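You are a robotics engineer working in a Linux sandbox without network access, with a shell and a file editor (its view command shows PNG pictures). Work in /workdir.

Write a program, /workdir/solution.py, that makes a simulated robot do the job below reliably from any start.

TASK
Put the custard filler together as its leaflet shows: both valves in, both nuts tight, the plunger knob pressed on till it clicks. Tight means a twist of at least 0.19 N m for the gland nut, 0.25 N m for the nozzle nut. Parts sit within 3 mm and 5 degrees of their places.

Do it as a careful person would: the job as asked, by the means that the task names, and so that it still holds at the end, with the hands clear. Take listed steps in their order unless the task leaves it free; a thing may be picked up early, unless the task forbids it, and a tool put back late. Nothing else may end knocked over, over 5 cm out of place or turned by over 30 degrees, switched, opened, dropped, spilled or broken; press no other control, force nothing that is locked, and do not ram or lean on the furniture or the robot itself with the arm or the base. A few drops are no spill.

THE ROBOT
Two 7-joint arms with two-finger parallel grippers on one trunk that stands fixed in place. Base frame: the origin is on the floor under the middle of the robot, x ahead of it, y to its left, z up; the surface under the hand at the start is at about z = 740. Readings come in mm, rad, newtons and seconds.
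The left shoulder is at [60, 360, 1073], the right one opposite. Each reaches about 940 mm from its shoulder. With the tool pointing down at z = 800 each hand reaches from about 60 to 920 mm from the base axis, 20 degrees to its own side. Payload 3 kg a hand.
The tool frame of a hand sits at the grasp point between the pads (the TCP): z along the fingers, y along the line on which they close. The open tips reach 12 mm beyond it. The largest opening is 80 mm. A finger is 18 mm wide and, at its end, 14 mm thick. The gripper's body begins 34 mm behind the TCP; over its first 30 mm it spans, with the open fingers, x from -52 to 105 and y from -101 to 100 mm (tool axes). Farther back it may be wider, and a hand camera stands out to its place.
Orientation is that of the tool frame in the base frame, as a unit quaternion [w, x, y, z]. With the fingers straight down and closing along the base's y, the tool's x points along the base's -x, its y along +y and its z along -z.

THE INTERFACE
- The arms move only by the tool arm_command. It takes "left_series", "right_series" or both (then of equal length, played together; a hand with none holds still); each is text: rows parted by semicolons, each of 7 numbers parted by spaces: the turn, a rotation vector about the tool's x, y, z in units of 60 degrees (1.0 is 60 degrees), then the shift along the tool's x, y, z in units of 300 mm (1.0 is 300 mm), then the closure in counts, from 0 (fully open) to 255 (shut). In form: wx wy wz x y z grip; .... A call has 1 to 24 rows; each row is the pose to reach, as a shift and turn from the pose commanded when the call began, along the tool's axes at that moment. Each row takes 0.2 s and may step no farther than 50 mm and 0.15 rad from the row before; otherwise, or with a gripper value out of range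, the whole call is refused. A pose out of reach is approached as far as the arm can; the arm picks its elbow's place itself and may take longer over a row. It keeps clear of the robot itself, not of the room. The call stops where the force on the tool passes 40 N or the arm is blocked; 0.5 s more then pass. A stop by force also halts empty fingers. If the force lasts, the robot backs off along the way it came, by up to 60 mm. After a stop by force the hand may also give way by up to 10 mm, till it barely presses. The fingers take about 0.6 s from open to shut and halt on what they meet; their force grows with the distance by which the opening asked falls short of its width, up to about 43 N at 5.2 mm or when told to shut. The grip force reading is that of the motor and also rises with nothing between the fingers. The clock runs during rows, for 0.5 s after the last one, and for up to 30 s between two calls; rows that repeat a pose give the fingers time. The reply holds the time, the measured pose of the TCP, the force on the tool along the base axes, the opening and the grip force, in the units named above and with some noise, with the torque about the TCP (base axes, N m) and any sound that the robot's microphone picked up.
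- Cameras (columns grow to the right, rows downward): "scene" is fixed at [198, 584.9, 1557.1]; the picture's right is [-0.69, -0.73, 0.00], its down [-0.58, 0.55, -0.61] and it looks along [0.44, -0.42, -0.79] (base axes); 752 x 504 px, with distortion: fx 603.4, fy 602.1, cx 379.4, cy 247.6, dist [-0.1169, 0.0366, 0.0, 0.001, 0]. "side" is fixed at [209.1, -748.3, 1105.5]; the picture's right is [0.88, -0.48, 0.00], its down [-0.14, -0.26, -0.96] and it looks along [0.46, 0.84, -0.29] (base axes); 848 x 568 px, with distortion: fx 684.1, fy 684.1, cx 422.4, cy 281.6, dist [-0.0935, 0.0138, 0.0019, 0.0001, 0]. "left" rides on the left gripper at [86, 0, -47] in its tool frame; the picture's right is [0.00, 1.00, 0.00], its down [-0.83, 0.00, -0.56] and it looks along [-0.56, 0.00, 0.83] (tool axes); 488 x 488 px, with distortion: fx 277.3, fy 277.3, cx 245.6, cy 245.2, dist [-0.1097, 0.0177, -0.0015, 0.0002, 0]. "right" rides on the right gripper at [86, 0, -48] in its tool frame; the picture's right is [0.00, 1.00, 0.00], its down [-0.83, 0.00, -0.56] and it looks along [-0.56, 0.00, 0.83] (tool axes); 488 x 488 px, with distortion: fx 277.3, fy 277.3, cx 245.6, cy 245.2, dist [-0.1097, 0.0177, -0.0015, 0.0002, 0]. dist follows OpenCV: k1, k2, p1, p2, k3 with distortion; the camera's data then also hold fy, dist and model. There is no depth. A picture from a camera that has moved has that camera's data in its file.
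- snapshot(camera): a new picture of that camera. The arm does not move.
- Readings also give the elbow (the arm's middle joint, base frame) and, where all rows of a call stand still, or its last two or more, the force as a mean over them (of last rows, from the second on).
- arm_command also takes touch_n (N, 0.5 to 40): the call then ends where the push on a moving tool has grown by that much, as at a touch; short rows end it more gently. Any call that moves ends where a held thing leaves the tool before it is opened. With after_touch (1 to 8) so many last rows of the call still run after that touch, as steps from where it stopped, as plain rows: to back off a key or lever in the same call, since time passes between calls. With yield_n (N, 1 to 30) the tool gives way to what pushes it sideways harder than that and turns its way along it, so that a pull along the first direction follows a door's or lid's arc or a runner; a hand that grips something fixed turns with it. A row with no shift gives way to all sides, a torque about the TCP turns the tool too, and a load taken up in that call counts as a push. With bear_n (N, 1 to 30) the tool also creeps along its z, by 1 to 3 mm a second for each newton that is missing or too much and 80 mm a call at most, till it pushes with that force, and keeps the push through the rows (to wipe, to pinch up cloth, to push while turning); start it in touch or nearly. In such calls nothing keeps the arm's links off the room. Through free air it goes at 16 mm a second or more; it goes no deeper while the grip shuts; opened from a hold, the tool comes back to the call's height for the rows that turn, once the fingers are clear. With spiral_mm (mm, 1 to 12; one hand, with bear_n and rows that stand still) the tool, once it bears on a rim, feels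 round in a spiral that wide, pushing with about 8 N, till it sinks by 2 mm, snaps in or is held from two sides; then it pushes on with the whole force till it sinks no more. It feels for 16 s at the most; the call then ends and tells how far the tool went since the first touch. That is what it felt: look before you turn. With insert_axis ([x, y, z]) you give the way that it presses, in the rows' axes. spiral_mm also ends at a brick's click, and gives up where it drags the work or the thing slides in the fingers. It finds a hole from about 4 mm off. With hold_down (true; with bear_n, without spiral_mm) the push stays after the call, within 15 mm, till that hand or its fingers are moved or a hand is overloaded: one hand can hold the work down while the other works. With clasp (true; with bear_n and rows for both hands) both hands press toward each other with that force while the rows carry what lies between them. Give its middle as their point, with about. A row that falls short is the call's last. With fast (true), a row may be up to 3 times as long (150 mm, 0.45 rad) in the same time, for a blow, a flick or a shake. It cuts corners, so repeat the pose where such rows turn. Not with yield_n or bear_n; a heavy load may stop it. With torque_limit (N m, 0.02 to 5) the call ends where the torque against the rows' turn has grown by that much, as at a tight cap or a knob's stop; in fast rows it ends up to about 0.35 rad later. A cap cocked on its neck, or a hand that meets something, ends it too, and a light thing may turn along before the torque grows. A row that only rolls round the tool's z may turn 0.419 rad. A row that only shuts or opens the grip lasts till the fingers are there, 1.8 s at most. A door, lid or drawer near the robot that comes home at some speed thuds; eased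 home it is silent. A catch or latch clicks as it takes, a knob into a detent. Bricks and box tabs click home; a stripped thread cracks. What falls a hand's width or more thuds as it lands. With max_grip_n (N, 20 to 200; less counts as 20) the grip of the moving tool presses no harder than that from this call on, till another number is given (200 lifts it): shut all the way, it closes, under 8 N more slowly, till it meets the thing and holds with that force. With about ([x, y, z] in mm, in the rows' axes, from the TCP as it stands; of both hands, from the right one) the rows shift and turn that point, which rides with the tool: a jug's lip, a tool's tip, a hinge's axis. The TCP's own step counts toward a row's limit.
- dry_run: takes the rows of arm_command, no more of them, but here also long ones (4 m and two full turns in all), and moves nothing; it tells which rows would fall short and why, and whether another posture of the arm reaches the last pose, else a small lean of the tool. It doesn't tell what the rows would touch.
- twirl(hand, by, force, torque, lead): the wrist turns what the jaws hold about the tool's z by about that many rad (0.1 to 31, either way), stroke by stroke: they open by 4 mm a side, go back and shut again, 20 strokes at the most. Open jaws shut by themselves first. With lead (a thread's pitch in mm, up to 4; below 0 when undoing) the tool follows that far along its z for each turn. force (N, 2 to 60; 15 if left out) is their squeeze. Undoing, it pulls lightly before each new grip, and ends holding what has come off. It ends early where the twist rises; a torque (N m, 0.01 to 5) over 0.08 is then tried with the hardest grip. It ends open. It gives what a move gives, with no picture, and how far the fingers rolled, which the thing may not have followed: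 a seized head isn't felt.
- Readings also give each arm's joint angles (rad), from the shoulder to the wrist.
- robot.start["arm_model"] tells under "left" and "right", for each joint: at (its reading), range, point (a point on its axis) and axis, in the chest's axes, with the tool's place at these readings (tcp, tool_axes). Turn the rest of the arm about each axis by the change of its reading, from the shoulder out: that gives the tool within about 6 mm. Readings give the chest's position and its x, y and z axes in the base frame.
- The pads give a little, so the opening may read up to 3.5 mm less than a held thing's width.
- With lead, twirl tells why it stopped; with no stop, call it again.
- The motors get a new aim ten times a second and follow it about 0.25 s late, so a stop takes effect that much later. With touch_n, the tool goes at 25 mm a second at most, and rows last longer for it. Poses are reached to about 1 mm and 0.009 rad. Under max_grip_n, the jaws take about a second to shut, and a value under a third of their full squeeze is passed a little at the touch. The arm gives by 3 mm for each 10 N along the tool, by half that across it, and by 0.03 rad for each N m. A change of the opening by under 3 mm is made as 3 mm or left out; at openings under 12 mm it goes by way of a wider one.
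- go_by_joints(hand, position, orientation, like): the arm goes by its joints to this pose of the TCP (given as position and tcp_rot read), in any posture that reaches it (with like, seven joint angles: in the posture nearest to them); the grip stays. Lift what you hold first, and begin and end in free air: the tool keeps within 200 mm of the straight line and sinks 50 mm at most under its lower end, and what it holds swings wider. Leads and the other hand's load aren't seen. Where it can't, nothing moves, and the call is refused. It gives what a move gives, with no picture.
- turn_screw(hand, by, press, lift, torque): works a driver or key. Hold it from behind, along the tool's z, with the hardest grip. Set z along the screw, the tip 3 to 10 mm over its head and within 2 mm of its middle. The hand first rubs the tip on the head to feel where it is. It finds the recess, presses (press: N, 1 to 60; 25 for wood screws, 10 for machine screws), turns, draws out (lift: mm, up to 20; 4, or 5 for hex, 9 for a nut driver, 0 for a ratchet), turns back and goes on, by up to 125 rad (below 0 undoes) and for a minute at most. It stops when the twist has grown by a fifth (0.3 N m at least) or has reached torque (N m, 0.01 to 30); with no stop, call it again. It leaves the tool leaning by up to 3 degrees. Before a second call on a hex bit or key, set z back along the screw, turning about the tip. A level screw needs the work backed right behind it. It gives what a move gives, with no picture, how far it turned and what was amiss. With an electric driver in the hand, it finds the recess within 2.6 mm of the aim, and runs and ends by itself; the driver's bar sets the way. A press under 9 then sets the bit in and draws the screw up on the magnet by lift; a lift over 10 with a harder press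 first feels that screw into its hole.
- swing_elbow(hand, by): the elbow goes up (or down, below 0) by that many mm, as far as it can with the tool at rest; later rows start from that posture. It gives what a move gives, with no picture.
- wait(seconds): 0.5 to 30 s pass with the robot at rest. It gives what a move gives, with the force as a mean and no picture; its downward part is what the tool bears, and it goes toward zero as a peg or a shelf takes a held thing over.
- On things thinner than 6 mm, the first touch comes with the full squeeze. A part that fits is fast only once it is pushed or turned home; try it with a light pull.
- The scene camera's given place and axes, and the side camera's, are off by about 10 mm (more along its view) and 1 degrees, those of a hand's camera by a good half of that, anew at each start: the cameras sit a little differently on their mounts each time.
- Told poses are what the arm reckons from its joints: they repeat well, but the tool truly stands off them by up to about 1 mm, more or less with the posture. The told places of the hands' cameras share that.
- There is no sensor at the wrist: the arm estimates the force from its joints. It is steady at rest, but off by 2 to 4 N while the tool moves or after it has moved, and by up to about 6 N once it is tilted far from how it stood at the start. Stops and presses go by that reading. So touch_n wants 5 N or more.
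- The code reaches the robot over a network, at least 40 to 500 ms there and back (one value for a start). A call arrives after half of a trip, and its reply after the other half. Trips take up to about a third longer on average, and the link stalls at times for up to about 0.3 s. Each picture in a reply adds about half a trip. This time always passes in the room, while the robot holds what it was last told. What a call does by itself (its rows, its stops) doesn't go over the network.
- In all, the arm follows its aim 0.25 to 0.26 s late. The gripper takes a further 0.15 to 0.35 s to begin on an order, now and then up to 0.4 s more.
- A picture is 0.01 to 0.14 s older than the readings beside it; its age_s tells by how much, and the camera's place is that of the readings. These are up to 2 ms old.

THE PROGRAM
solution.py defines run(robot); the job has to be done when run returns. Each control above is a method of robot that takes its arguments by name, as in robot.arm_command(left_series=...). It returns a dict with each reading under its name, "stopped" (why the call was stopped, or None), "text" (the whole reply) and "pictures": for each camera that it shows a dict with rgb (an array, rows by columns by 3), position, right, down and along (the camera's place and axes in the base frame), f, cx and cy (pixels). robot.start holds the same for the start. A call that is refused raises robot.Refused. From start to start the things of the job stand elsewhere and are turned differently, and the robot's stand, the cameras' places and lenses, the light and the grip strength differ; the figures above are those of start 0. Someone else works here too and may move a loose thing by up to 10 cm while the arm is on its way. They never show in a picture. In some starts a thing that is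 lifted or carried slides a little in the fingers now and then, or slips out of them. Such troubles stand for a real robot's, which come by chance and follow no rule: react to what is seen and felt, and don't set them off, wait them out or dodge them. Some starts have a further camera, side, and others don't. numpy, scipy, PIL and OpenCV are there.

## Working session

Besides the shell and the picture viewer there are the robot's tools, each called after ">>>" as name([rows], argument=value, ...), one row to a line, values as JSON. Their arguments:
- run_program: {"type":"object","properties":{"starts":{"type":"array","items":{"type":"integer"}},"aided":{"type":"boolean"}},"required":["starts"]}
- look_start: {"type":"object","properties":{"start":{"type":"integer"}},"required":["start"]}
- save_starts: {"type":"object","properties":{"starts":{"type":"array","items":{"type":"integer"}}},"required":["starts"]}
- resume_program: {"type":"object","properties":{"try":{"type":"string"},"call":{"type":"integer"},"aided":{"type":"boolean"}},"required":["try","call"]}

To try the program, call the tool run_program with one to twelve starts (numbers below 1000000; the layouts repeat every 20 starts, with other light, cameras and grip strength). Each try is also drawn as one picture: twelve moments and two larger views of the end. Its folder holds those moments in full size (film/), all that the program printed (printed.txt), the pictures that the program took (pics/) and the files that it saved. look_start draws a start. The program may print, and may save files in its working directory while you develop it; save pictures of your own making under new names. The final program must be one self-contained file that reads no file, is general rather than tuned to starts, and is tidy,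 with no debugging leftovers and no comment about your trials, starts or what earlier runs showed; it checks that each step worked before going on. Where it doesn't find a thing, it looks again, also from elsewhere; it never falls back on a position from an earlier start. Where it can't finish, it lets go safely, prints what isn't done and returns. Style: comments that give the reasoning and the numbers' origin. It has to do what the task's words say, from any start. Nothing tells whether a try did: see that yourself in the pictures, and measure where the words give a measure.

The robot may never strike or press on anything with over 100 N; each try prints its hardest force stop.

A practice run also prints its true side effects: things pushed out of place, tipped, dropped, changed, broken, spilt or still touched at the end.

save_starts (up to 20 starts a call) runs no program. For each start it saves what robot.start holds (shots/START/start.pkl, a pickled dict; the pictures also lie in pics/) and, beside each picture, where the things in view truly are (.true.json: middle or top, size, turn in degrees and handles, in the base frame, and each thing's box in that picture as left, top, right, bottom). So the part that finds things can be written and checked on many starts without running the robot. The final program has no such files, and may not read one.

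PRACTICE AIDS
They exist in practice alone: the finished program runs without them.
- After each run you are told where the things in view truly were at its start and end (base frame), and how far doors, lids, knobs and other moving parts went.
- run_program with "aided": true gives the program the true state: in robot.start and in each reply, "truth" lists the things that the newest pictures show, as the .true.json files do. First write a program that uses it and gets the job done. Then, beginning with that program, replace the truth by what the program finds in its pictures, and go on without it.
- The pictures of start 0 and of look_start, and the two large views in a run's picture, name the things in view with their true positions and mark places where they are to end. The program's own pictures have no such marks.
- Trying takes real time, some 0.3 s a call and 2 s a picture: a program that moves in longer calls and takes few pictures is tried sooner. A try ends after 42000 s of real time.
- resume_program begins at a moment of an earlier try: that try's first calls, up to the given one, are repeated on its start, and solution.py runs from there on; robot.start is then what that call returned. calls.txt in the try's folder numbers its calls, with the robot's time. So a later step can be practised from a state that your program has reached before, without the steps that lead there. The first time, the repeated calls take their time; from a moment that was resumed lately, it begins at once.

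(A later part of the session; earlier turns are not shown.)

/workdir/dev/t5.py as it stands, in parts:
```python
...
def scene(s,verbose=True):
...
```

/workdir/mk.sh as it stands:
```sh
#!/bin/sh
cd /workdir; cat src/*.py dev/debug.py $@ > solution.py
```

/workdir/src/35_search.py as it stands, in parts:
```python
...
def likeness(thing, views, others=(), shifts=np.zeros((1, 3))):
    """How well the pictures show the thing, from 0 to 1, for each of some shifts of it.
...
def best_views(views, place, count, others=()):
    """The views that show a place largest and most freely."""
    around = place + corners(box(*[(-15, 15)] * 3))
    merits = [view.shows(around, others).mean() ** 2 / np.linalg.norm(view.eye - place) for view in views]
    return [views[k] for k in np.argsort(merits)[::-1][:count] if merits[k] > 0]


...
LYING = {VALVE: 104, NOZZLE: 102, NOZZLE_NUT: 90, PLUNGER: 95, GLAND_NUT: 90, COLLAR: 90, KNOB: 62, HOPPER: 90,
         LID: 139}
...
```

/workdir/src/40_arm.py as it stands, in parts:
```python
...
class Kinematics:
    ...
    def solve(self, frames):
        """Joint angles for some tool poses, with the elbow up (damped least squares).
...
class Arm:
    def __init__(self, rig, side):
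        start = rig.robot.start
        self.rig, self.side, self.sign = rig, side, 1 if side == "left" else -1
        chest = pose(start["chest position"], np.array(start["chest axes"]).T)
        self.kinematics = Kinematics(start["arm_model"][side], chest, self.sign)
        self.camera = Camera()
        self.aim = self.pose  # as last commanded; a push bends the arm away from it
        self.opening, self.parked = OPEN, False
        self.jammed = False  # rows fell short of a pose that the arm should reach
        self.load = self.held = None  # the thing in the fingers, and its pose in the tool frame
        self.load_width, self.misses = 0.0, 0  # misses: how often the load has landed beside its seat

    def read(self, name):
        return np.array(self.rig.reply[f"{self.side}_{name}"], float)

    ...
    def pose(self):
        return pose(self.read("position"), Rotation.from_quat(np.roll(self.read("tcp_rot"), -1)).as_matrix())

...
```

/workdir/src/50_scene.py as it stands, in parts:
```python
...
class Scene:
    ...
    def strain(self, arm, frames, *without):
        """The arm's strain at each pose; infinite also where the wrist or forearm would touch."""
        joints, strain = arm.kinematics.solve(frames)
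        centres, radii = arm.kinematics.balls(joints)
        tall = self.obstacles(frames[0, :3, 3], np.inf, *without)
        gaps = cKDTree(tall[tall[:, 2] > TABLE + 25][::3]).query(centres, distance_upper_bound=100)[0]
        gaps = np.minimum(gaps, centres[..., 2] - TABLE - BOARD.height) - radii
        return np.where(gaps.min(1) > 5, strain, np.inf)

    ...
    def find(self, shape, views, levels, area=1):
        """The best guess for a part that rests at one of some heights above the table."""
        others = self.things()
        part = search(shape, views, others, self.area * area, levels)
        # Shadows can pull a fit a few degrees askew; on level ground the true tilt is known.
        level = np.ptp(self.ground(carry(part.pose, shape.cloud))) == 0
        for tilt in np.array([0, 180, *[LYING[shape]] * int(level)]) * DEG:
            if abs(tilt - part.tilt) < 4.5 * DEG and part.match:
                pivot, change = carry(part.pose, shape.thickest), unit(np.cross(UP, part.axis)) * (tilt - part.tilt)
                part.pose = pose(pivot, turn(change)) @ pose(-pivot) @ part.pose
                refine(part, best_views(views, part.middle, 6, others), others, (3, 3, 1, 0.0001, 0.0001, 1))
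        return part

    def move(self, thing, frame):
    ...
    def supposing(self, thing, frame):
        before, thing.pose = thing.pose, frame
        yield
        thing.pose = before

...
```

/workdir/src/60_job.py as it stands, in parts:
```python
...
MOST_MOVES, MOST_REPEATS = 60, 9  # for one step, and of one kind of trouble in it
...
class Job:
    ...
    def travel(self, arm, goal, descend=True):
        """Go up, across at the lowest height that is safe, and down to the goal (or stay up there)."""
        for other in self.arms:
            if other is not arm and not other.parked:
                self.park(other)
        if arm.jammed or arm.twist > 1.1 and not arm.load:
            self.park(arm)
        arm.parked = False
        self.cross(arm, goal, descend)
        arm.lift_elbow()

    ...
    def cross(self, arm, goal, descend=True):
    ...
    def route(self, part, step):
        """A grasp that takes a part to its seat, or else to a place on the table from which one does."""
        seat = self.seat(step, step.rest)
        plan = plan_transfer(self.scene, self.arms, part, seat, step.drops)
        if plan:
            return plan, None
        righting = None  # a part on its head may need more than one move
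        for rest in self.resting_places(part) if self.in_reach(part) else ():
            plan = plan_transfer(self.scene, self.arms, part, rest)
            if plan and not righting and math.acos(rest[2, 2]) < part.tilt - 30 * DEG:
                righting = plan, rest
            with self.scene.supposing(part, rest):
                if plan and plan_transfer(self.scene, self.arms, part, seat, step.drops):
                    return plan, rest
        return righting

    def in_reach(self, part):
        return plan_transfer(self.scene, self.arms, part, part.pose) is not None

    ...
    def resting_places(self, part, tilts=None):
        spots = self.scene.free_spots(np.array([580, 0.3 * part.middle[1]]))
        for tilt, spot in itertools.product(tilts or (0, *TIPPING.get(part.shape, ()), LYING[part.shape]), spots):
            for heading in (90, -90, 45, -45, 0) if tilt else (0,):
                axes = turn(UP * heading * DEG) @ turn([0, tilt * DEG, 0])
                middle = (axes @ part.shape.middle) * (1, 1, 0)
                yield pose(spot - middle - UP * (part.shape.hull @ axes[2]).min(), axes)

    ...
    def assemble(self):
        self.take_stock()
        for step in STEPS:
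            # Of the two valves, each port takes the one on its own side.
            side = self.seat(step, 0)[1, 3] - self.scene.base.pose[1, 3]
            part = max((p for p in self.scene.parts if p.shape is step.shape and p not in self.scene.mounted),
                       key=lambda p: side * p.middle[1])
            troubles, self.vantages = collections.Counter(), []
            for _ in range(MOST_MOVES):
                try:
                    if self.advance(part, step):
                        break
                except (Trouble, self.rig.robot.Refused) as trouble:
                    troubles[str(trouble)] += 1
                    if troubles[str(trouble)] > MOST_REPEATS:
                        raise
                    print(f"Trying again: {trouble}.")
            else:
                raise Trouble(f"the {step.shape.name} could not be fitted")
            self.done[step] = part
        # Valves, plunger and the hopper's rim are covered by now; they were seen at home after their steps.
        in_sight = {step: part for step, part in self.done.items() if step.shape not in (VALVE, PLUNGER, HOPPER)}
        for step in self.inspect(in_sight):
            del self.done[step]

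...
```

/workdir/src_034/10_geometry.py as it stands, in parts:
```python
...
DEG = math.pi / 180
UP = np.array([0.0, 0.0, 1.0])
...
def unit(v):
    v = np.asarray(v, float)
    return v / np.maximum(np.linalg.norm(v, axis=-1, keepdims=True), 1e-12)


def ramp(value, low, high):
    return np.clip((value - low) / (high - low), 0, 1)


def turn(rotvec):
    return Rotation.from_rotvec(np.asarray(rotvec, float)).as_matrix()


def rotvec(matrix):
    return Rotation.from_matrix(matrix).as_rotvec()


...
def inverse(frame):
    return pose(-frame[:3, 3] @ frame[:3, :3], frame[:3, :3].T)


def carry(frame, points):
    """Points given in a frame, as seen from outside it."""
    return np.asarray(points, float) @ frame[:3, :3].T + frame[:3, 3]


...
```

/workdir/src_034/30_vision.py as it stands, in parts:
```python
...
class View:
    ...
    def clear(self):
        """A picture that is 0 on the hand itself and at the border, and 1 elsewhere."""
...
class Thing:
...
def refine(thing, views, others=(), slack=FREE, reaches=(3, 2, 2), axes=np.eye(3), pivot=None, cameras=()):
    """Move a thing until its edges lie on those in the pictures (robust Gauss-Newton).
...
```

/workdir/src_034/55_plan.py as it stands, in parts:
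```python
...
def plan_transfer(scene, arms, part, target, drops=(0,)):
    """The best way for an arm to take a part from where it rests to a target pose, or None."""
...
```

```bash
cd /workdir && export OPENBLAS_NUM_THREADS=1 && python - <<'EOF'
def sub(path, old, new, count=1):
    s=open(path).read(); assert s.count(old)>=1, (path, old); open(path,'w').write(s.replace(old,new,count))
A='src/40_arm.py'; J='src/60_job.py'; S='src/50_scene.py'
sub(A,'''        self.jammed = False  # rows fell short of a pose that the arm should reach
''','''        self.jammed = False  # rows fell short of a pose that the arm should reach
        self.errand, self.setbacks = self.aim, []  # the pose last travelled to, and those where trouble came
''')
sub(J,'''        arm.parked = False
        self.cross(arm, goal, descend)
''','''        arm.parked, arm.errand = False, goal
        self.cross(arm, goal, descend)
''')
sub(J,'''                    troubles[str(trouble)] += 1
                    if troubles[str(trouble)] > MOST_REPEATS:
                        raise
''','''                    troubles[str(trouble)] += 1
                    if troubles[str(trouble)] > MOST_REPEATS:
                        raise
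                    for arm in self.arms:  # a trouble that comes again is next met with the hand turned otherwise
                        arm.setbacks += [arm.errand] * (troubles[str(trouble)] > 1 and not arm.parked)
''')
sub(J,'''            troubles, self.vantages = collections.Counter(), []
''','''            troubles, self.vantages = collections.Counter(), []
            for arm in self.arms:
                arm.setbacks.clear()
''')
sub(S,'''        joints, strain = arm.kinematics.solve(frames)
''','''        joints, strain = arm.kinematics.solve(frames)
        for setback in arm.setbacks:
            change = inverse(setback) @ frames
            near = np.linalg.norm(frames[:, :2, 3] - setback[:2, 3], axis=1) < 30
            strain += near * ramp(np.linalg.norm(rotvec(change[:, :3, :3]), axis=1), 30 * DEG, 5 * DEG)
''')
sub(S,'''        for tilt in np.array([0, 180, *[LYING[shape]] * int(level)]) * DEG:
            if abs(tilt - part.tilt) < 4.5 * DEG and part.match:
                pivot, change = carry(part.pose, shape.thickest), unit(np.cross(UP, part.axis)) * (tilt - part.tilt)
                part.pose = pose(pivot, turn(change)) @ pose(-pivot) @ part.pose
                refine(part, best_views(views, part.middle, 6, others), others, (3, 3, 1, 0.0001, 0.0001, 1))
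        return part
''','''        change = min(np.array([0, 180, *[LYING[shape]] * int(level)]) * DEG - part.tilt, key=abs)
        if not part.match or abs(change) > (11 if level else 4.5) * DEG:
            return part
        pivot, near = carry(part.pose, shape.thickest), best_views(views, part.middle, 6, others)
        frame = pose(pivot, turn(unit(np.cross(UP, part.axis)) * change)) @ pose(-pivot) @ part.pose
        settled = Thing(shape, frame, part.match)
        refine(settled, near, others, (3, 3, 1, 0.0001, 0.0001, 1), (4, 3, 2, 2))
        alike = likeness(settled, near, others)[0] > part.match - 0.03
        return settled if alike or abs(change) < 4.5 * DEG else part
''')
sub(J,'''        righting = None  # a part on its head may need more than one move
        for rest in self.resting_places(part) if self.in_reach(part) else ():
            plan = plan_transfer(self.scene, self.arms, part, rest)
            if plan and not righting and math.acos(rest[2, 2]) < part.tilt - 30 * DEG:
                righting = plan, rest
            with self.scene.supposing(part, rest):
                if plan and plan_transfer(self.scene, self.arms, part, seat, step.drops):
                    return plan, rest
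        return righting
''','''        first_move = None  # a part on its head may need more: the one that leaves it most upright
        for rest in self.resting_places(part) if self.in_reach(part) else ():
            plan = plan_transfer(self.scene, self.arms, part, rest)
            gain = part.tilt - math.acos(rest[2, 2]) > 30 * DEG or np.linalg.norm(rest[:3, 3] - part.middle) > 90
            if plan and gain and not first_move:
                first_move = plan, rest
            with self.scene.supposing(part, rest):
                if plan and plan_transfer(self.scene, self.arms, part, seat, step.drops):
                    return plan, rest
        return first_move
''')
EOF
./mk.sh && timeout 500 python dev/t11.py 114 101 102 109 112 116; python dev/t20.py 031_start418 031_start404
```

```text
114 val:r0/c4 val^106[aside hopper][via l-135 [676, 352] z-0]:l58/c14/d9 noz:r30 nut:r-30/c7(l-44,60) plu:l0 gla:l10(l0,136) col:r20/c5 kno:r20 hop:r10 lid^27:l20 t28
101 val:l0/c4 val:r30/c6/d3 noz:r30 nut:r-30/c7(r-26,8) plu^95[via l-105 [568, 54] z-0]:l-74/c8 gla:l0(l0,136) col:r10/c5 kno:r10 hop:l0 lid:l0 t22
102 val:l0/c4 val^105[via l-105 [668, 40] z-0]:l58/c14/d9 noz:r0 nut:r-40/c5(r-44,80) plu:r0 gla:l0(l0,136) col^91:r74/c8 kno:r0 hop:l0 lid:l0 t24
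109 val:l0/c4 val:l20/c6/d3 noz:r40 nut:r-40/c10/d3(l-26,8) plu^81[via l-105 [584, -46] z-0]:l-74/c8 gla:l0(l0,136) col:l10/c5 kno:r20 hop:l0 lid:l0 t28
112 val:l20/c6/d3 val:r0/c4 noz:r0 nut:r-40/c6(r-36,44) plu^96:l-74/c10 gla:l20(r20,104) col:r10/c5 kno:r20 hop:l10 lid^22:l20 t20
116 val:r0/c5 val:l0 noz:r0 nut:r-40/c6(r-36,104) plu^95[via l90 [640, 194] z-0]:l74/c8 gla:l0(l0,136) col:r0/c4 kno:r0 hop:l20 lid:l20 t28
031_start418 nozzle 0.52/0.3/0d t 58
031_start404 collar 0.79/1.3/5d plunger 0.60/0.3/0d nozzle 0.54/0.7/0d t 60
```

```bash
cd /workdir && export OPENBLAS_NUM_THREADS=1 && ./mk.sh && grep -n "setbacks\|first_move" src/*.py | head -20; ls runs | tail -3
```

```text
src/40_arm.py:80:        self.errand, self.setbacks = self.aim, []  # the pose last travelled to, and those where trouble came
src/50_scene.py:67:        for setback in arm.setbacks:
src/60_job.py:473:        first_move = None  # a part on its head may need more: the one that leaves it most upright
src/60_job.py:477:            if plan and gain and not first_move:
src/60_job.py:478:                first_move = plan, rest
src/60_job.py:482:        return first_move
src/60_job.py:555:                arm.setbacks.clear()
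src/60_job.py:565:                        arm.setbacks += [arm.errand] * (troubles[str(trouble)] > 1 and not arm.parked)
035_start514
035_start517
035_start519
```

>>> run_program(starts=[534,554,512,518], aided=true)

```text
start 534: the program ran to its end; ended at 1782 s after 1007 calls; force stops 0; side effects: none; picture: runs/036_start534/film.png
truly, at the start (base frame, mm): filler pump base middle [749.0, 80.0, 796.0], turned 96.0 degrees; poppet valve middle [913.0, 539.0, 750.0], turned 68.0 degrees; poppet valve middle [717.0, -204.0, 767.0], turned 78.0 degrees; pump plunger middle [587.0, 206.0, 790.0], turned -129.0 degrees; dose collar middle [647.0, -27.0, 747.0], turned -143.0 degrees; filling nozzle middle [825.0, -160.0, 789.0], turned -90.0 degrees; custard hopper middle [737.0, 458.0, 816.0], turned -32.0 degrees; hopper lid middle [781.0, 589.0, 763.0], turned -23.0 degrees; gland nut middle [830.0, 410.0, 758.0], turned -131.0 degrees; plunger knob middle [830.0, -260.0, 766.0], turned -90.0 degrees; nozzle nut middle [745.0, -315.0, 758.0], turned -90.0 degrees; nozzle board middle [755.0, -230.0, 747.0], turned -90.0 degrees
truly, at the end (base frame, mm): filler pump base middle [746.0, 81.0, 796.0], turned 98.0 degrees; poppet valve middle [736.0, 162.0, 806.0], turned 65.0 degrees; poppet valve middle [757.0, 0.0, 805.0], turned 95.0 degrees; pump plunger middle [746.0, 82.0, 838.0], turned -127.0 degrees; dose collar middle [746.0, 81.0, 866.0], turned -139.0 degrees; filling nozzle middle [736.0, 162.0, 843.0], turned -38.0 degrees; custard hopper middle [757.0, -1.0, 856.0], turned -67.0 degrees; hopper lid middle [758.0, 0.0, 929.0], turned -140.0 degrees; gland nut middle [746.0, 81.0, 850.0], turned 178.0 degrees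; plunger knob middle [746.0, 82.0, 890.0], turned -62.0 degrees; nozzle nut middle [736.0, 162.0, 809.0], turned 152.0 degrees; hopper board middle [735.0, 438.0, 755.0], turned -86.0 degrees
The custard filler is put together.

start 554: the program ran to its end; ended at 1717 s after 1015 calls; force stops 1, the hardest at 41 N; side effects: none; picture: runs/036_start554/film.png
truly, at the start (base frame, mm): filler pump base middle [749.0, 80.0, 796.0], turned 96.0 degrees; poppet valve middle [913.0, 539.0, 750.0], turned 68.0 degrees; poppet valve middle [717.0, -204.0, 767.0], turned 78.0 degrees; pump plunger middle [587.0, 206.0, 790.0], turned -129.0 degrees; dose collar middle [647.0, -27.0, 747.0], turned -143.0 degrees; filling nozzle middle [825.0, -160.0, 789.0], turned -90.0 degrees; custard hopper middle [737.0, 458.0, 816.0], turned -32.0 degrees; hopper lid middle [781.0, 589.0, 763.0], turned -23.0 degrees; gland nut middle [830.0, 410.0, 758.0], turned -131.0 degrees; plunger knob middle [830.0, -260.0, 766.0], turned -90.0 degrees; nozzle nut middle [745.0, -315.0, 758.0], turned -90.0 degrees; nozzle board middle [755.0, -230.0, 747.0], turned -90.0 degrees; hopper board middle [735.0, 438.0, 755.0], turned -86.0 degrees
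truly, at the end (base frame, mm): filler pump base middle [748.0, 81.0, 796.0], turned 97.0 degrees; poppet valve middle [738.0, 163.0, 805.0], turned 75.0 degrees; poppet valve middle [757.0, 0.0, 805.0], turned 85.0 degrees; pump plunger middle [748.0, 81.0, 838.0], turned -113.0 degrees; dose collar middle [748.0, 81.0, 866.0], turned -136.0 degrees; filling nozzle middle [738.0, 162.0, 843.0], turned -57.0 degrees; custard hopper middle [757.0, 0.0, 856.0], turned -84.0 degrees; hopper lid middle [757.0, -1.0, 929.0], turned -135.0 degrees; gland nut middle [748.0, 81.0, 850.0], turned 178.0 degrees; plunger knob middle [748.0, 81.0, 890.0], turned -62.0 degrees; nozzle nut middle [738.0, 163.0, 809.0], turned 153.0 degrees; hopper board middle [735.0, 438.0, 755.0], turned -86.0 degrees
The custard filler is put together.

start 512: the program ran to its end; ended at 2228 s after 1281 calls; force stops 0; side effects: none; picture: runs/036_start512/film.png
truly, at the start (base frame, mm): filler pump base middle [793.0, -19.0, 796.0], turned -96.0 degrees; poppet valve middle [885.0, 181.0, 767.0], turned 97.0 degrees; poppet valve middle [695.0, -260.0, 767.0], turned -90.0 degrees; pump plunger middle [627.0, 489.0, 749.0], turned 4.0 degrees; dose collar middle [577.0, -177.0, 747.0], turned -90.0 degrees; filling nozzle middle [697.0, -303.0, 789.0], turned -90.0 degrees; custard hopper middle [732.0, 310.0, 816.0], turned 69.0 degrees; hopper lid middle [601.0, 133.0, 762.0], turned -1.0 degrees; gland nut middle [589.0, 270.0, 758.0], turned -113.0 degrees; plunger knob middle [821.0, -340.0, 766.0], turned -100.0 degrees; nozzle nut middle [724.0, -418.0, 758.0], turned 57.0 degrees; hopper board middle [724.0, 288.0, 755.0], turned -79.0 degrees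; nozzle board middle [755.0, -330.0, 747.0], turned -90.0 degrees
truly, at the end (base frame, mm): filler pump base middle [791.0, -20.0, 796.0], turned -96.0 degrees; poppet valve middle [782.0, -101.0, 805.0], turned -161.0 degrees; pump plunger middle [792.0, -20.0, 838.0], turned -135.0 degrees; dose collar middle [792.0, -19.0, 866.0], turned -88.0 degrees; filling nozzle middle [782.0, -101.0, 843.0], turned -71.0 degrees; custard hopper middle [801.0, 62.0, 856.0], turned 41.0 degrees; hopper lid middle [801.0, 63.0, 929.0], turned 152.0 degrees; gland nut middle [791.0, -20.0, 850.0], turned -89.0 degrees; plunger knob middle [792.0, -20.0, 890.0], turned 97.0 degrees; nozzle nut middle [782.0, -101.0, 809.0], turned 178.0 degrees
The custard filler is put together.

start 518: the program ran to its end; ended at 740 s after 402 calls; force stops 0; side effects: filler nozzle is still touched; picture: runs/036_start518/film.png
truly, at the start (base frame, mm): filler pump base middle [769.0, -79.0, 796.0], turned -101.0 degrees; poppet valve middle [693.0, 111.0, 767.0], turned 84.0 degrees; poppet valve middle [726.0, -344.0, 767.0], turned 158.0 degrees; pump plunger middle [640.0, 29.0, 790.0], turned -81.0 degrees; dose collar middle [588.0, -244.0, 747.0], turned -174.0 degrees; filling nozzle middle [794.0, -328.0, 789.0], turned 126.0 degrees; custard hopper middle [720.0, 203.0, 816.0], turned 31.0 degrees; hopper lid middle [562.0, 231.0, 760.0], turned -61.0 degrees; gland nut middle [565.0, 119.0, 755.0], turned 1.0 degrees; plunger knob middle [766.0, -402.0, 766.0], turned -102.0 degrees; nozzle nut middle [717.0, -474.0, 758.0], turned -66.0 degrees; nozzle board middle [755.0, -380.0, 747.0], turned -90.0 degrees; hopper board middle [720.0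, 217.0, 755.0], turned -92.0 degrees; filler leaflet middle [1064.0, 118.0, 873.0], turned -70.0 degrees
truly, at the end (base frame, mm): filler pump base middle [769.0, -79.0, 796.0], turned -101.0 degrees; poppet valve middle [786.0, 1.0, 805.0], turned 37.0 degrees; poppet valve middle [753.0, -160.0, 805.0], turned -154.0 degrees; pump plunger middle [640.0, 29.0, 790.0], turned -81.0 degrees; dose collar middle [588.0, -244.0, 747.0], turned -174.0 degrees; filling nozzle middle [753.0, -160.0, 872.0], turned 109.0 degrees; custard hopper middle [720.0, 203.0, 816.0], turned 31.0 degrees; hopper lid middle [562.0, 231.0, 760.0], turned -61.0 degrees; gland nut middle [565.0, 119.0, 755.0], turned 1.0 degrees; plunger knob middle [766.0, -402.0, 766.0], turned -102.0 degrees; nozzle nut middle [717.0, -474.0, 758.0], turned -66.0 degrees; nozzle board middle [755.0, -380.0, 747.0], turned -90.0 degrees; hopper board middle [720.0, 217.0, 755.0], turned -92.0 degrees; filler leaflet middle [1064.0, 118.0, 873.0], turned -70.0 degrees
Giving up: there is nowhere to put the nozzle.
Not done: nozzle, nozzle nut, plunger, gland nut, collar, knob, hopper, lid.
```

```bash
cd /workdir && python brief.py 036; awk '/PICK nozzle/{f=1} f' runs/036_start518/log.txt | head -75 | cut -c1-200
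```

```text
== 036_start512 2227.9 end cpu 174
J J hunt:plu0.56 hunt:plu0.69 | valve l20 s0.4d3 e p1.3 <valve 4.3 0.2d 0.49> <valve 4.5 0.2d 0.48> [340.7 valve does not sit in its place.] FIND(valve) <valve 4.0 0.1d 0.61> p1.4 <valve 2.2 0.2d 0.36> | valve r0 s-0.5 p0.6 | nozzle r0 s1.0 | nozzle nut r-40 s2.8 [661.6 nozzle nut does not go in.] s3.1a1 [694.7 nozzle nut does not go in.] slid#61 [706.9 nozzle nut is not held as planned.] s2.6a2 [739.1 nozzle nut does not go in.] DRY [740.7 right arm does not reach.] J slid#64 s3.1a3 [793.1 nozzle nut does not go in.] DRY [794.6 right arm does not reach.] J s4.0a4 [846.4 nozzle nut does not go in.] DRY [848.0 right arm does not reach.] !!heard: thud'] [ 614. [859.9 nozzle nut slipped out of fingers.] FIND(nozzle) | nozzle nut r-50 s1.1 T1076 T1085 | plunger l-74 slid#83 s1.6 J | gland nut  ... lar is not where it was.] FIND(collar) | collar r10 s-0.0 | knob r20 [1841.8 knob slipped out of fingers.] FIND(knob) | knob r20 !!heard: thud'] [ 804. [1896.7 knob slipped out of fingers.] FIND(knob) | knob r-40 s1.0 p0.9 | hopper l10 s0.8 | lid l20 s1.6 [2227.9 The custard filler is put together.]
== 036_start518  739.9 end cpu 148
hunt:noz0.52 J hunt:noz0.51 | valve l10 s11.5 e p0.5 | valve r0 J s-0.2 p1.4 | nozzle r0 !!heard: thud'] [ 767. [516.2 nozzle slipped out of fingers.] FIND(nozzle) e <nozzle 0.4 0.4d 0.12> | nozzle r-74 [572.0 nozzle slipped out of fingers.] FIND(nozzle) <nozzle 1.2 0.3d 0.18> | nozzle r-105 DOWN slid#50 FIND(nozzle) | nozzle r-74 slid#57 [739.9 nozzle is not held as planned.] DOWN [739.9 there is nowhere to put nozzle.] DOWN [739.9 there is nowhere to put nozzle.] DOWN [739.9 there is nowhere to put nozzle.] DOWN [739.9 there is nowhere to put nozzle.] DOWN [739.9 there is nowhere to put nozzle.] DOWN [739.9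 there is nowhere to put nozzle.] DOWN [739.9 there is nowhere to put nozzle.] DOWN [739.9 there is nowhere to put nozzle.] DOWN [739.9 there is nowhere to put nozzle.] DOWN [739.9 Giving up: there is nowhere to put nozzle.] DOWN DOWN DOWN [739.9 Not done: nozzle, nozzle nut, plunger, gland nut, collar, knob, hopper]
== 036_start534 1782.3 end cpu 174
J hunt:noz0.55 hunt:noz0.53 | valve r0 s-0.2 p-0.5 | hopper l0 DOWN FIND(hopper) e | valve l-135 DOWN e FIND(valve) | valve l58 s8.3d9 p0.3 | nozzle r30 e s0.2 | nozzle nut r-40 s1.4 T420 T464 T764 T1091 T1096 | plunger l0 s0.2 | gland nut l0 s-0.3 T1088 T1090 | collar l0 s0.3 | knob r20 J s0.6 p-0.8 | hopper r10 J s0.5 | lid l20 slid#108 slid#109 [1700.4 lid is not held as planned.] s1.3 e [1782.3 The custard filler is put together.]
== 036_start554 1717.4 end cpu 183
J hunt:lid0.52 hunt:lid0.73 hunt:noz0.55 hunt:noz0.56 | valve r0 s-0.7 p1.4 | hopper l0 DOWN FIND(hopper) | valve l-135 DOWN e FIND(valve) | valve l58 s0.3d9 !!call 338 left row 3: the force on the tool passed its limit  p1.0 | nozzle r30 s1.2 | nozzle nut r-40 e s0.5 T1091 T1098 | plunger l0 s-0.2 e | gland nut l0 s-0.4 T1086 T1087 | collar l0 s-0.3 | knob r20 s0.2 p1.0 | hopper l10 s0.5 | lid l20 s0.7 e [1717.4 The custard filler is put together.]
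 492.5 PICK nozzle call 278 right lean 0 cost 1.1 at [ 794.1 -328.   788.8] tilt 0 tool [4.9 0.  0. ] grip [ 0.   0.  70.7]
 499.4   follow #38 nozzle moved [ 0.1 -0.   0. ] share 1.00 match 0.37 err [ 0.2 -0.1 -0.2] tilt 0.0/0
 505.0   follow #39 nozzle moved [-0.  0. -0.] share 1.00 match 0.44 err [ 0.2 -0.  -0.2] tilt 0.0/0
 511.9   gripped width 6.2 force 32.0
 511.9 INSERT  call 288
 514.4    call 292 right row 4: the held thing left the tool ['heard: thud'] [ 767.2 -215.   937.5] F [-2.1 -1.6 -0.6] w 0.0
 516.2 >>> Trying again: the nozzle slipped out of the fingers.
 516.2 FIND_AGAIN nozzle call 292
 530.9    POSTURE swing_elbow right 34  from [-0.4  0.8  0.8  1.5 -0.7  0.9 -2.8] to [-0.1  0.7  0.4  1.5 -0.3  0.8 -3. ] moved [-0.5  0.9  0.2]
 532.5    seated nozzle [-0.   0.4 -0.1] tilt 0.4 match 0.12 [42, 40]
 532.5    guess [ 754.2 -223.9  765.4] 0.61
 532.5   found [ 754.2 -223.9  765.4] tilt 92 err [ 0.2  0.1 -0.6] tilt 92.2/93
 532.5 PICK nozzle call 306 right lean -74 cost 11.0 at [ 754.2 -223.9  765.4] tilt 92 tool [-71.3  17.6  15.7] grip [ 7.9  0.  29.5]
 554.6   follow #43 nozzle moved [ 0. -0.  0.] share 1.00 match 0.56 err [ 0.3  0.1 -0.6] tilt 92.2/93
 562.2   follow #44 nozzle moved [ 0.1  0.1 -0.1] share 0.74 match 0.55 err [ 0.3  0.1 -0.7] tilt 92.2/93
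 570.2   gripped width 23.0 force 32.2
 570.2 INSERT  call 320
 570.2    call 322 right row 4: the held thing left the tool  [ 755.7 -233.9  833. ] F [-1.4 -1.6 -1.1] w 0.0
 572.0 >>> Trying again: the nozzle slipped out of the fingers.
 572.0 FIND_AGAIN nozzle call 322
 595.0    seated nozzle [ 0.1  0.  -1.2] tilt 0.3 match 0.18 [46, 47, 45]
 595.0    guess [ 762.  -220.2  765.1] 0.67
 595.0   found [ 762.  -220.2  765.1] tilt 90 err [-0.   0.8 -0.9] tilt 90.3/92
 595.0 PICK nozzle call 337 right lean -105 cost 4.9 at [ 762.  -220.2  765.1] tilt 90 tool [-58.  -14.7  -0. ] grip [ 7.9  0.  22.2]
 623.0   follow #48 nozzle moved [-0.  -0.1  0. ] share 1.00 match 0.53 err [-0.1  0.7 -0.9] tilt 90.3/92
 630.5   follow #49 nozzle moved [ 0.8 -1.1  0.7] share 1.00 match 0.53 err [ 0.7 -0.4 -0.2] tilt 90.3/92
 638.7   gripped width 22.8 force 31.5
 638.7 SET_DOWN  call 351
 647.2    hyp 0.45 0.46 0.47
 647.2   load #50 moved [ 1.2 -0.1  1.7] turn 0.0 match 0.45 err [-0.3  0.6 -0.6] tilt 102.2/104
 661.3   bear 1.0:3/4 0.9:3/3
 661.3   let go: foot [ -20.2 -151.4   18.1] F [-3.  -1.6  3.3]
 666.1 FIND_AGAIN nozzle call 364
 687.6    guess [624.1 -68.4 749.5] 0.59
 687.6   found [624.1 -68.4 749.5] tilt 102 err [ 0.1  0.6 -1.5] tilt 102.0/101
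 687.6 PICK nozzle call 381 right lean -74 cost 6.4 at [624.1 -68.4 749.5] tilt 102 tool [89.7 28.   0. ] grip [ 7.9  0.  23.3]
 704.4   follow #54 nozzle moved [0.2 1.2 0.4] share 0.82 match 0.51 err [ 0.3  1.8 -1.1] tilt 102.0/101
 713.6   follow #55 nozzle moved [ 0.  -0.1 -0. ] share 1.00 match 0.37 err [ 0.3  1.7 -1.1] tilt 102.0/101
 721.6   gripped width 22.8 force 31.9
 721.6 INSERT  call 393
 735.2   follow #56 base moved [0.7 1.6 0. ] share 0.58 match 0.54 err [ 1.1  1.6 -0.1] tilt 0.1/0
 735.2    hyp 0.35 0.38 0.29
 735.2   load #56 moved [ 0.3 -0.1  0.4] turn -0.1 match 0.35 err [ 0.6  1.7 -0.7] tilt 0.2/0
 739.9   follow #57 base moved [0.2 0.4 0. ] share 0.63 match 0.53 err [ 1.3  1.9 -0. ] tilt 0.1/0
 739.9    hyp 0.32 0.37 0.32
 739.9   load #57 moved [ 3.2  0.  -2.5] turn 0.6 match 0.37 err [0.6 0.2 3. ] tilt 0.6/0
 739.9 >>> Trying again: the nozzle is not held as planned.
 739.9 SET_DOWN  call 402
 739.9 >>> Trying again: there is nowhere to put the nozzle.
 739.9 SET_DOWN  call 402
 739.9 >>> Trying again: there is nowhere to put the nozzle.
 739.9 SET_DOWN  call 402
 739.9 >>> Trying again: there is nowhere to put the nozzle.
 739.9 SET_DOWN  call 402
 739.9 >>> Trying again: there is nowhere to put the nozzle.
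 739.9 SET_DOWN  call 402
 739.9 >>> Trying again: there is nowhere to put the nozzle.
 739.9 SET_DOWN  call 402
 739.9 >>> Trying again: there is nowhere to put the nozzle.
 739.9 SET_DOWN  call 402
 739.9 >>> Trying again: there is nowhere to put the nozzle.
 739.9 SET_DOWN  call 402
 739.9 >>> Trying again: there is nowhere to put the nozzle.
 739.9 SET_DOWN  call 402
 739.9 >>> Trying again: there is nowhere to put the nozzle.
 739.9 SET_DOWN  call 402
 739.9 >>> Giving up: there is nowhere to put the nozzle.
 739.9 SET_DOWN  call 402
 739.9 SET_DOWN  call 402
 739.9 SET_DOWN  call 402
 739.9 >>> Not done: nozzle, nozzle nut, plunger, gland nut, collar, knob, hopper, lid.
 739.9 end cpu 148
```

```bash
cd /workdir && sed -n '/PICK valve/,/PICK plunger/p' runs/036_start512/log.txt | grep -v stroke | cut -c1-230 | head -130
```

```text
 171.8 PICK valve call 115 left lean 20 cost 5.9 at [884.4 181.  766.7] tilt 0 tool [-4.9 20.   0. ] grip [ 2.3  0.  37.5]
 195.8   follow #22 valve moved [-0.   0.1 -0. ] share 1.00 match 0.68 err [-0.6  0.1 -0.3] tilt 0.0/0
 202.5   follow #23 valve moved [-0. -0. -0.] share 1.00 match 0.69 err [-0.6  0.  -0.4] tilt 0.0/0
 210.0   gripped width 10.9 force 31.9
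 210.0 INSERT  call 127
 215.0   follow #24 base moved [-0.1 -0.1 -0. ] share 1.00 match 0.64 err [-0.   0.  -0.2] tilt 0.1/0
 215.0   load #24 moved [-0.1 -0.  -0. ] turn 0.0 match 0.63 err [-0.2  0.6 -0.6] tilt 0.5/1
 219.0   follow #25 base moved [ 0.   0.1 -0. ] share 0.98 match 0.61 err [ 0.   0.1 -0.2] tilt 0.1/0
 219.0   load #25 moved [-0.1  0.  -0.1] turn 0.0 match 0.65 err [-0.5  0.5 -0.9] tilt 0.5/1
 252.5   bear 14.7:1/3 14.7:6/3 14.6:10/4 14.6:15/6 4.4:17/3 3.0:17/2 2.0:17/2 0.4:17/2 0.4:0/7
 252.5    short 0.4 drop 3 aside 0
 252.5   let go: foot [-80.1   1.8  51.6] F [ 6.9 -0.8  0. ]
 256.6 PRESS valve call 158
 266.5    POSTURE swing_elbow left 30  from [-0.1  1.1  0.8  1.  -0.8  1.1 -2.7] to [ 0.2  1.   0.4  1.1 -0.4  1.  -2.8] moved [ 0.1 -0.4  0.2]
 268.0   follow #26 base moved [-0.5  0.1  0. ] share 0.74 match 0.61 err [-0.4  0.2 -0.2] tilt 0.1/0
 293.2   bear 8.2:0/1 8.1:5/1 8.0:10/3 7.8:13/1 5.3:22/3 5.3:25/5 5.3:27/6 5.3:28/6 5.8:3/1
 293.2    pressed 1.3 []
 295.4 INSPECT  call 182
 315.0   follow #27 base moved [ 0.3  0.2 -0. ] share 0.95 match 0.63 err [-0.2  0.4 -0.2] tilt 0.1/0
 315.0    seated valve [0.4 0.1 4.3] tilt 0.2 match 0.49 [29, 27, 28]
 340.7   follow #30 base moved [ 0.1  0.1 -0. ] share 0.97 match 0.66 err [-0.1  0.5 -0.2] tilt 0.1/0
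 340.7    seated valve [-0.1  0.2  4.5] tilt 0.2 match 0.48 [32, 30, 31]
 340.7 >>> Trying again: the valve does not sit in its place.
 340.7 FIND_AGAIN valve call 216
 365.4    seated valve [0.2 0.4 4. ] tilt 0.1 match 0.61 [34, 35, 33]
 365.4    guess [801.1  63.1 804.6] 1.0
 365.4   found [801.1  63.1 804.6] tilt 0 err [-1.9  1.1 -1.4] tilt 0.1/7
 365.4 PRESS valve call 231
 368.6   follow #36 base moved [-0.3 -0.3 -0. ] share 0.91 match 0.67 err [-0.4  0.2 -0.2] tilt 0.1/0
 396.3   bear 5.6:1/1 5.5:5/2 5.4:10/4 5.4:14/7 5.5:26/10 5.4:29/11 5.4:29/11 5.4:30/12 5.8:3/1
 396.3    pressed 1.4 []
 398.6 INSPECT  call 250
 424.0   follow #37 base moved [0.1 0.2 0.1] share 0.92 match 0.64 err [-0.2  0.4 -0.1] tilt 0.1/0
 424.0    seated valve [0.3 0.4 2.1] tilt 0.2 match 0.36 [39, 37, 38]
 424.0 PICK valve call 267 right lean 0 cost 4.2 at [ 695.2 -260.   766.4] tilt 0 tool [85. -0. -0.] grip [ 0.   0.  37.6]
 442.7   follow #40 valve moved [0.1 0.1 0. ] share 1.00 match 0.64 err [ 0.3  0.1 -0.5] tilt 0.0/0
 455.1   follow #41 valve moved [-0.2 -0.  -0. ] share 0.66 match 0.48 err [ 0.1  0.  -0.6] tilt 0.0/0
 462.5   gripped width 10.9 force 31.5
 462.5 INSERT  call 286
 468.1   follow #42 base moved [ 0.  -0.4 -0. ] share 0.98 match 0.67 err [-0.2  0.  -0.1] tilt 0.0/0
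 468.1   load #42 moved [0.2 0.1 0.3] turn -0.0 match 0.68 err [ 0.6  0.  -1.2] tilt 0.3/0
 472.1   follow #43 base moved [ 0.   0.2 -0. ] share 0.92 match 0.62 err [-0.2  0.2 -0.1] tilt 0.0/0
 472.1   load #43 moved [-0.1  0.4 -0.1] turn -0.1 match 0.68 err [ 0.3  0.6 -1.1] tilt 0.3/0
 488.4   bear 2.9:5/1 2.8:10/4 2.6:15/6 2.5:16/4 2.5:19/6 2.5:2/0
 488.4    short -0.5 drop 0 aside 0
 488.4   let go: foot [81.8  0.5 47.8] F [-0.1  0.3  1.7]
 492.2 PRESS valve call 304
 493.7   follow #44 base moved [-0.1 -0.  -0. ] share 0.95 match 0.63 err [-0.2  0.2 -0.2] tilt 0.0/0
 514.1   bear 4.9:1/1 4.8:6/3 4.6:11/5 4.6:16/6 4.6:21/8 4.6:22/9 4.6:30/12 5.0:4/1
 514.1    pressed 0.6 []
 516.4 INSPECT  call 320
 530.5   follow #45 base moved [ 0.3 -0.2 -0.1] share 0.94 match 0.63 err [ 0.1 -0.1 -0.2] tilt 0.0/0
 530.5    seated valve [ 0.1 -0.3  0.1] tilt 0.2 match 0.50 [47, 45, 46]
 530.5 PICK nozzle call 333 right lean 0 cost 1.4 at [ 697.2 -302.9  789. ] tilt 0 tool [-0.4  0.   0. ] grip [ 0.   0.  70.7]
 541.6   follow #48 nozzle moved [-0.  -0.1 -0. ] share 1.00 match 0.44 err [ 0.2 -0.   0. ] tilt 0.0/0
 548.0   follow #49 nozzle moved [-0.1  0.1 -0.1] share 1.00 match 0.46 err [ 0.1  0.1 -0.1] tilt 0.0/0
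 555.5   gripped width 6.0 force 31.6
 555.5 INSERT  call 347
 560.2   follow #50 base moved [-0.1  0.1 -0. ] share 0.90 match 0.64 err [-0.   0.  -0.2] tilt 0.0/0
 560.2   load #50 moved [0.5 0.1 0.4] turn 0.2 match 0.56 err [-0.2 -0.3 -0.6] tilt 0.3/1
 563.3   follow #51 base moved [-0.2  0.3  0. ] share 0.88 match 0.63 err [-0.2  0.4 -0.2] tilt 0.0/0
 563.3   load #51 moved [-0.1  0.4 -0.3] turn 0.2 match 0.49 err [-0.4  0.2 -0.9] tilt 0.3/0
 574.5   bear 4.1:6/2 4.0:8/2 4.4:-0/1
 574.5    short 1.0 drop 0 aside 0
 574.5   let go: foot [81.6 -0.6 65. ] F [-0.6  0.7 -0.1]
 578.2 INSPECT  call 362
 591.9   follow #52 base moved [ 0.4 -0.3 -0.1] share 0.87 match 0.62 err [ 0.2  0.  -0.3] tilt 0.0/0
 591.9    seated nozzle [-0.2 -0.2  0.6] tilt 0.1 match 0.45 [54, 53, 52]
 591.9 PICK nozzle nut call 375 right lean -40 cost 5.6 at [ 724.1 -418.   758.3] tilt 0 tool [ 66.9 -40.    0. ] grip [ 1.3  0.  21.7]
 603.4   follow #55 nozzle nut moved [-0.2 -0.2 -0. ] share 1.00 match 0.75 err [-0.1 -0.2  0.2] tilt 0.0/0
 611.4   follow #56 nozzle nut moved [-0.4 -0.2 -0.1] share 1.00 match 0.73 err [-0.5 -0.4  0.2] tilt 0.0/0
 619.1   gripped width 46.6 force 31.6
 619.1 INSERT  call 389
 629.1   follow #57 base moved [-0.1  0.5  0. ] share 0.76 match 0.60 err [ 0.1  0.5 -0.3] tilt 0.0/0
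 629.1   load #57 moved [0.4 0.5 0.5] turn 0.0 match 0.68 err [0.6 1.1 0.5] tilt 0.0/1
 632.1   follow #58 base moved [ 0.2 -0.1  0. ] share 0.78 match 0.58 err [ 0.3  0.4 -0.3] tilt 0.1/0
 632.1   load #58 moved [0. 0. 0.] turn -0.1 match 0.68 err [0.2 1.6 0.6] tilt 0.1/1
 656.8   bear 51.2:0/1 20.8:1/1 5.7:1/1 5.7:5/1 5.7:6/2 5.7:6/1 5.8:8/2 5.8:1/2
 656.8    short 2.8 drop 0 aside 0
 661.6 >>> Trying again: the nozzle nut does not go in.
 661.6 INSERT  call 410
 664.4   follow #59 base moved [-0.5 -0.7  0. ] share 0.73 match 0.58 err [-0.1 -0.3 -0.3] tilt 0.1/0
 664.4   load #59 moved [ 0.3 -0.   0.5] turn 0.1 match 0.68 err [0.8 0.8 1.8] tilt 0.5/0
 667.4   follow #60 base moved [-0.   0.1  0. ] share 0.72 match 0.57 err [-0.1 -0.2 -0.2] tilt 0.1/0
 667.4   load #60 moved [0.2 0.  0.1] turn 0.1 match 0.68 err [-0.   0.9  0.8] tilt 0.5/0
 689.8   bear 51.9:2/1 22.0:1/0 6.1:1/2 6.1:6/3 6.1:8/3 6.1:1/4
 689.8    short 3.1 drop 0 aside 1
 694.7 >>> Trying again: the nozzle nut does not go in.
 694.7 INSERT  call 427
 706.9   follow #61 base moved [-0.1 -0.2  0. ] share 0.74 match 0.62 err [ 0.8 -0.4 -0.2] tilt 0.1/0
 706.9    hyp 0.56 0.7 0.7
 706.9   load #61 moved [-4.3 -0.1  3. ] turn -2.2 match 0.70 err [ 1.2 -0.   0.4] tilt 2.3/1
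 706.9 >>> Trying again: the nozzle nut is not held as planned.
 706.9 INSERT  call 434
 710.4   follow #62 base moved [-0.1  0.   0. ] share 0.64 match 0.61 err [ 0.6 -0.4 -0.2] tilt 0.1/0
 710.4   load #62 moved [-0.  -0.1 -0.2] turn 0.2 match 0.70 err [ 1.2 -0.2  1. ] tilt 0.5/2
 713.5   follow #63 base moved [-0.1 -0.3  0. ] share 0.67 match 0.61 err [ 0.6 -0.7 -0.2] tilt 0.1/0
 713.5   load #63 moved [0.  0.5 0. ] turn 0.0 match 0.69 err [ 1.1 -0.7  0.4] tilt 0.5/2
 734.3   bear 51.7:0/2 22.3:-0/2 5.7:-0/1 5.7:5/2 5.6:7/2 5.6:-0/1
 734.3    short 2.6 drop 0 aside 2
 739.1 >>> Trying again: the nozzle nut does not go in.
 739.1 INSERT  call 449
 740.7    DRY right hand would fall short: row 22 (row 22: the arm is stretched; short by 1.0 mm and 0.07 rad; no clear posture reaches the last pose from here; it does with the tool turned by [0.436, -0.157, -0.24
 740.7 >>> Trying again: the right arm does not reach.
 740.7 INSERT  call 452
 743.3    POSTURE go_by_joints right   from [ 0.2  0.4  0.2  1.6 -0.8  0.6 -2.1] to [-0.4 -0.3 -0.   2.3 -0.   1.2 -0.4] moved [-310.2 -440.3    0.1]
 753.3   follow #64 base moved [-0.7  1.4  0. ] share 0.69 match 0.58 err [-0.1  0.8 -0.2] tilt 0.1/0
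 753.3   load #64 moved [ 1.1 -0.5  1.4] turn 0.1 match 0.71 err [0.6 0.6 1.5] tilt 0.2/0
 766.0   follow #65 base moved [ 0.3 -0.6  0. ] share 0.74 match 0.56 err [ 0.2  0.2 -0.2] tilt 0.1/0
 766.0   load #65 moved [-0.  0.  0.] turn -0.0 match 0.70 err [0.8 1.1 1.4] tilt 0.2/0
 788.2   bear 51.6:1/1 22.1:0/1 6.1:0/4 6.1:3/2 6.1:6/1 6.1:1/3
 788.2    short 3.1 drop 0 aside 3
 793.1 >>> Trying again: the nozzle nut does not go in.
 793.1 INSERT  call 473
 794.6    DRY right hand would fall short: row 20, 21, 22 (row 20: the arm is stretched; short by 2.0 mm and 0.122 rad; no clear posture reaches the last pose from here; it does with the tool turned by [0.401, -0.2
 794.6 >>> Trying again: the right arm does not reach.
 794.6 INSERT  call 476
 797.3    POSTURE go_by_joints right   from [0.  0.5 0.3 1.5 0.6 0.8 1.9] to [-0.4 -0.3 -0.   2.3 -0.   1.2 -0.4] moved [-310.2 -437.6   -0.9]
 807.1   follow #66 base moved [-1.6  0.4  0. ] share 0.71 match 0.61 err [-0.4  0.6 -0.2] tilt 0.1/0
 807.1   load #66 moved [0.2 0.  0.1] turn 0.1 match 0.71 err [0.4 1.3 1.8] tilt 0.4/0
 819.8   follow #67 base moved [ 0.3 -0.4  0. ] share 0.81 match 0.62 err [-0.1  0.2 -0.2] tilt 0.1/0
 819.8   load #67 moved [ 0.1 -0.   0.1] turn 0.0 match 0.67 err [0.5 1.  2.2] tilt 0.3/2
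 841.6   bear 51.6:2/1 22.2:1/2 7.0:1/5 7.0:5/6 7.0:7/7 7.0:2/4
 841.6    short 4.0 drop 0 aside 4
 846.4 >>> Trying again: the nozzle nut does not go in.
 846.4 INSERT  call 497
 848.0    DRY right hand would fall short: row 14, 15, 16, 17, 18 (row 14: the arm is stretched; short by 2.0 mm and 0.105 rad; another posture of the arm reaches the last pose)
 848.0 >>> Trying again: the right arm does not reach.
 848.0 INSERT  call 500
 857.2    call 507 right row 10: the held thing left the tool ['heard: thud'] [ 614.1 -340.4 1119.5] F [-0.3  0.   1. ] w 24.8
```

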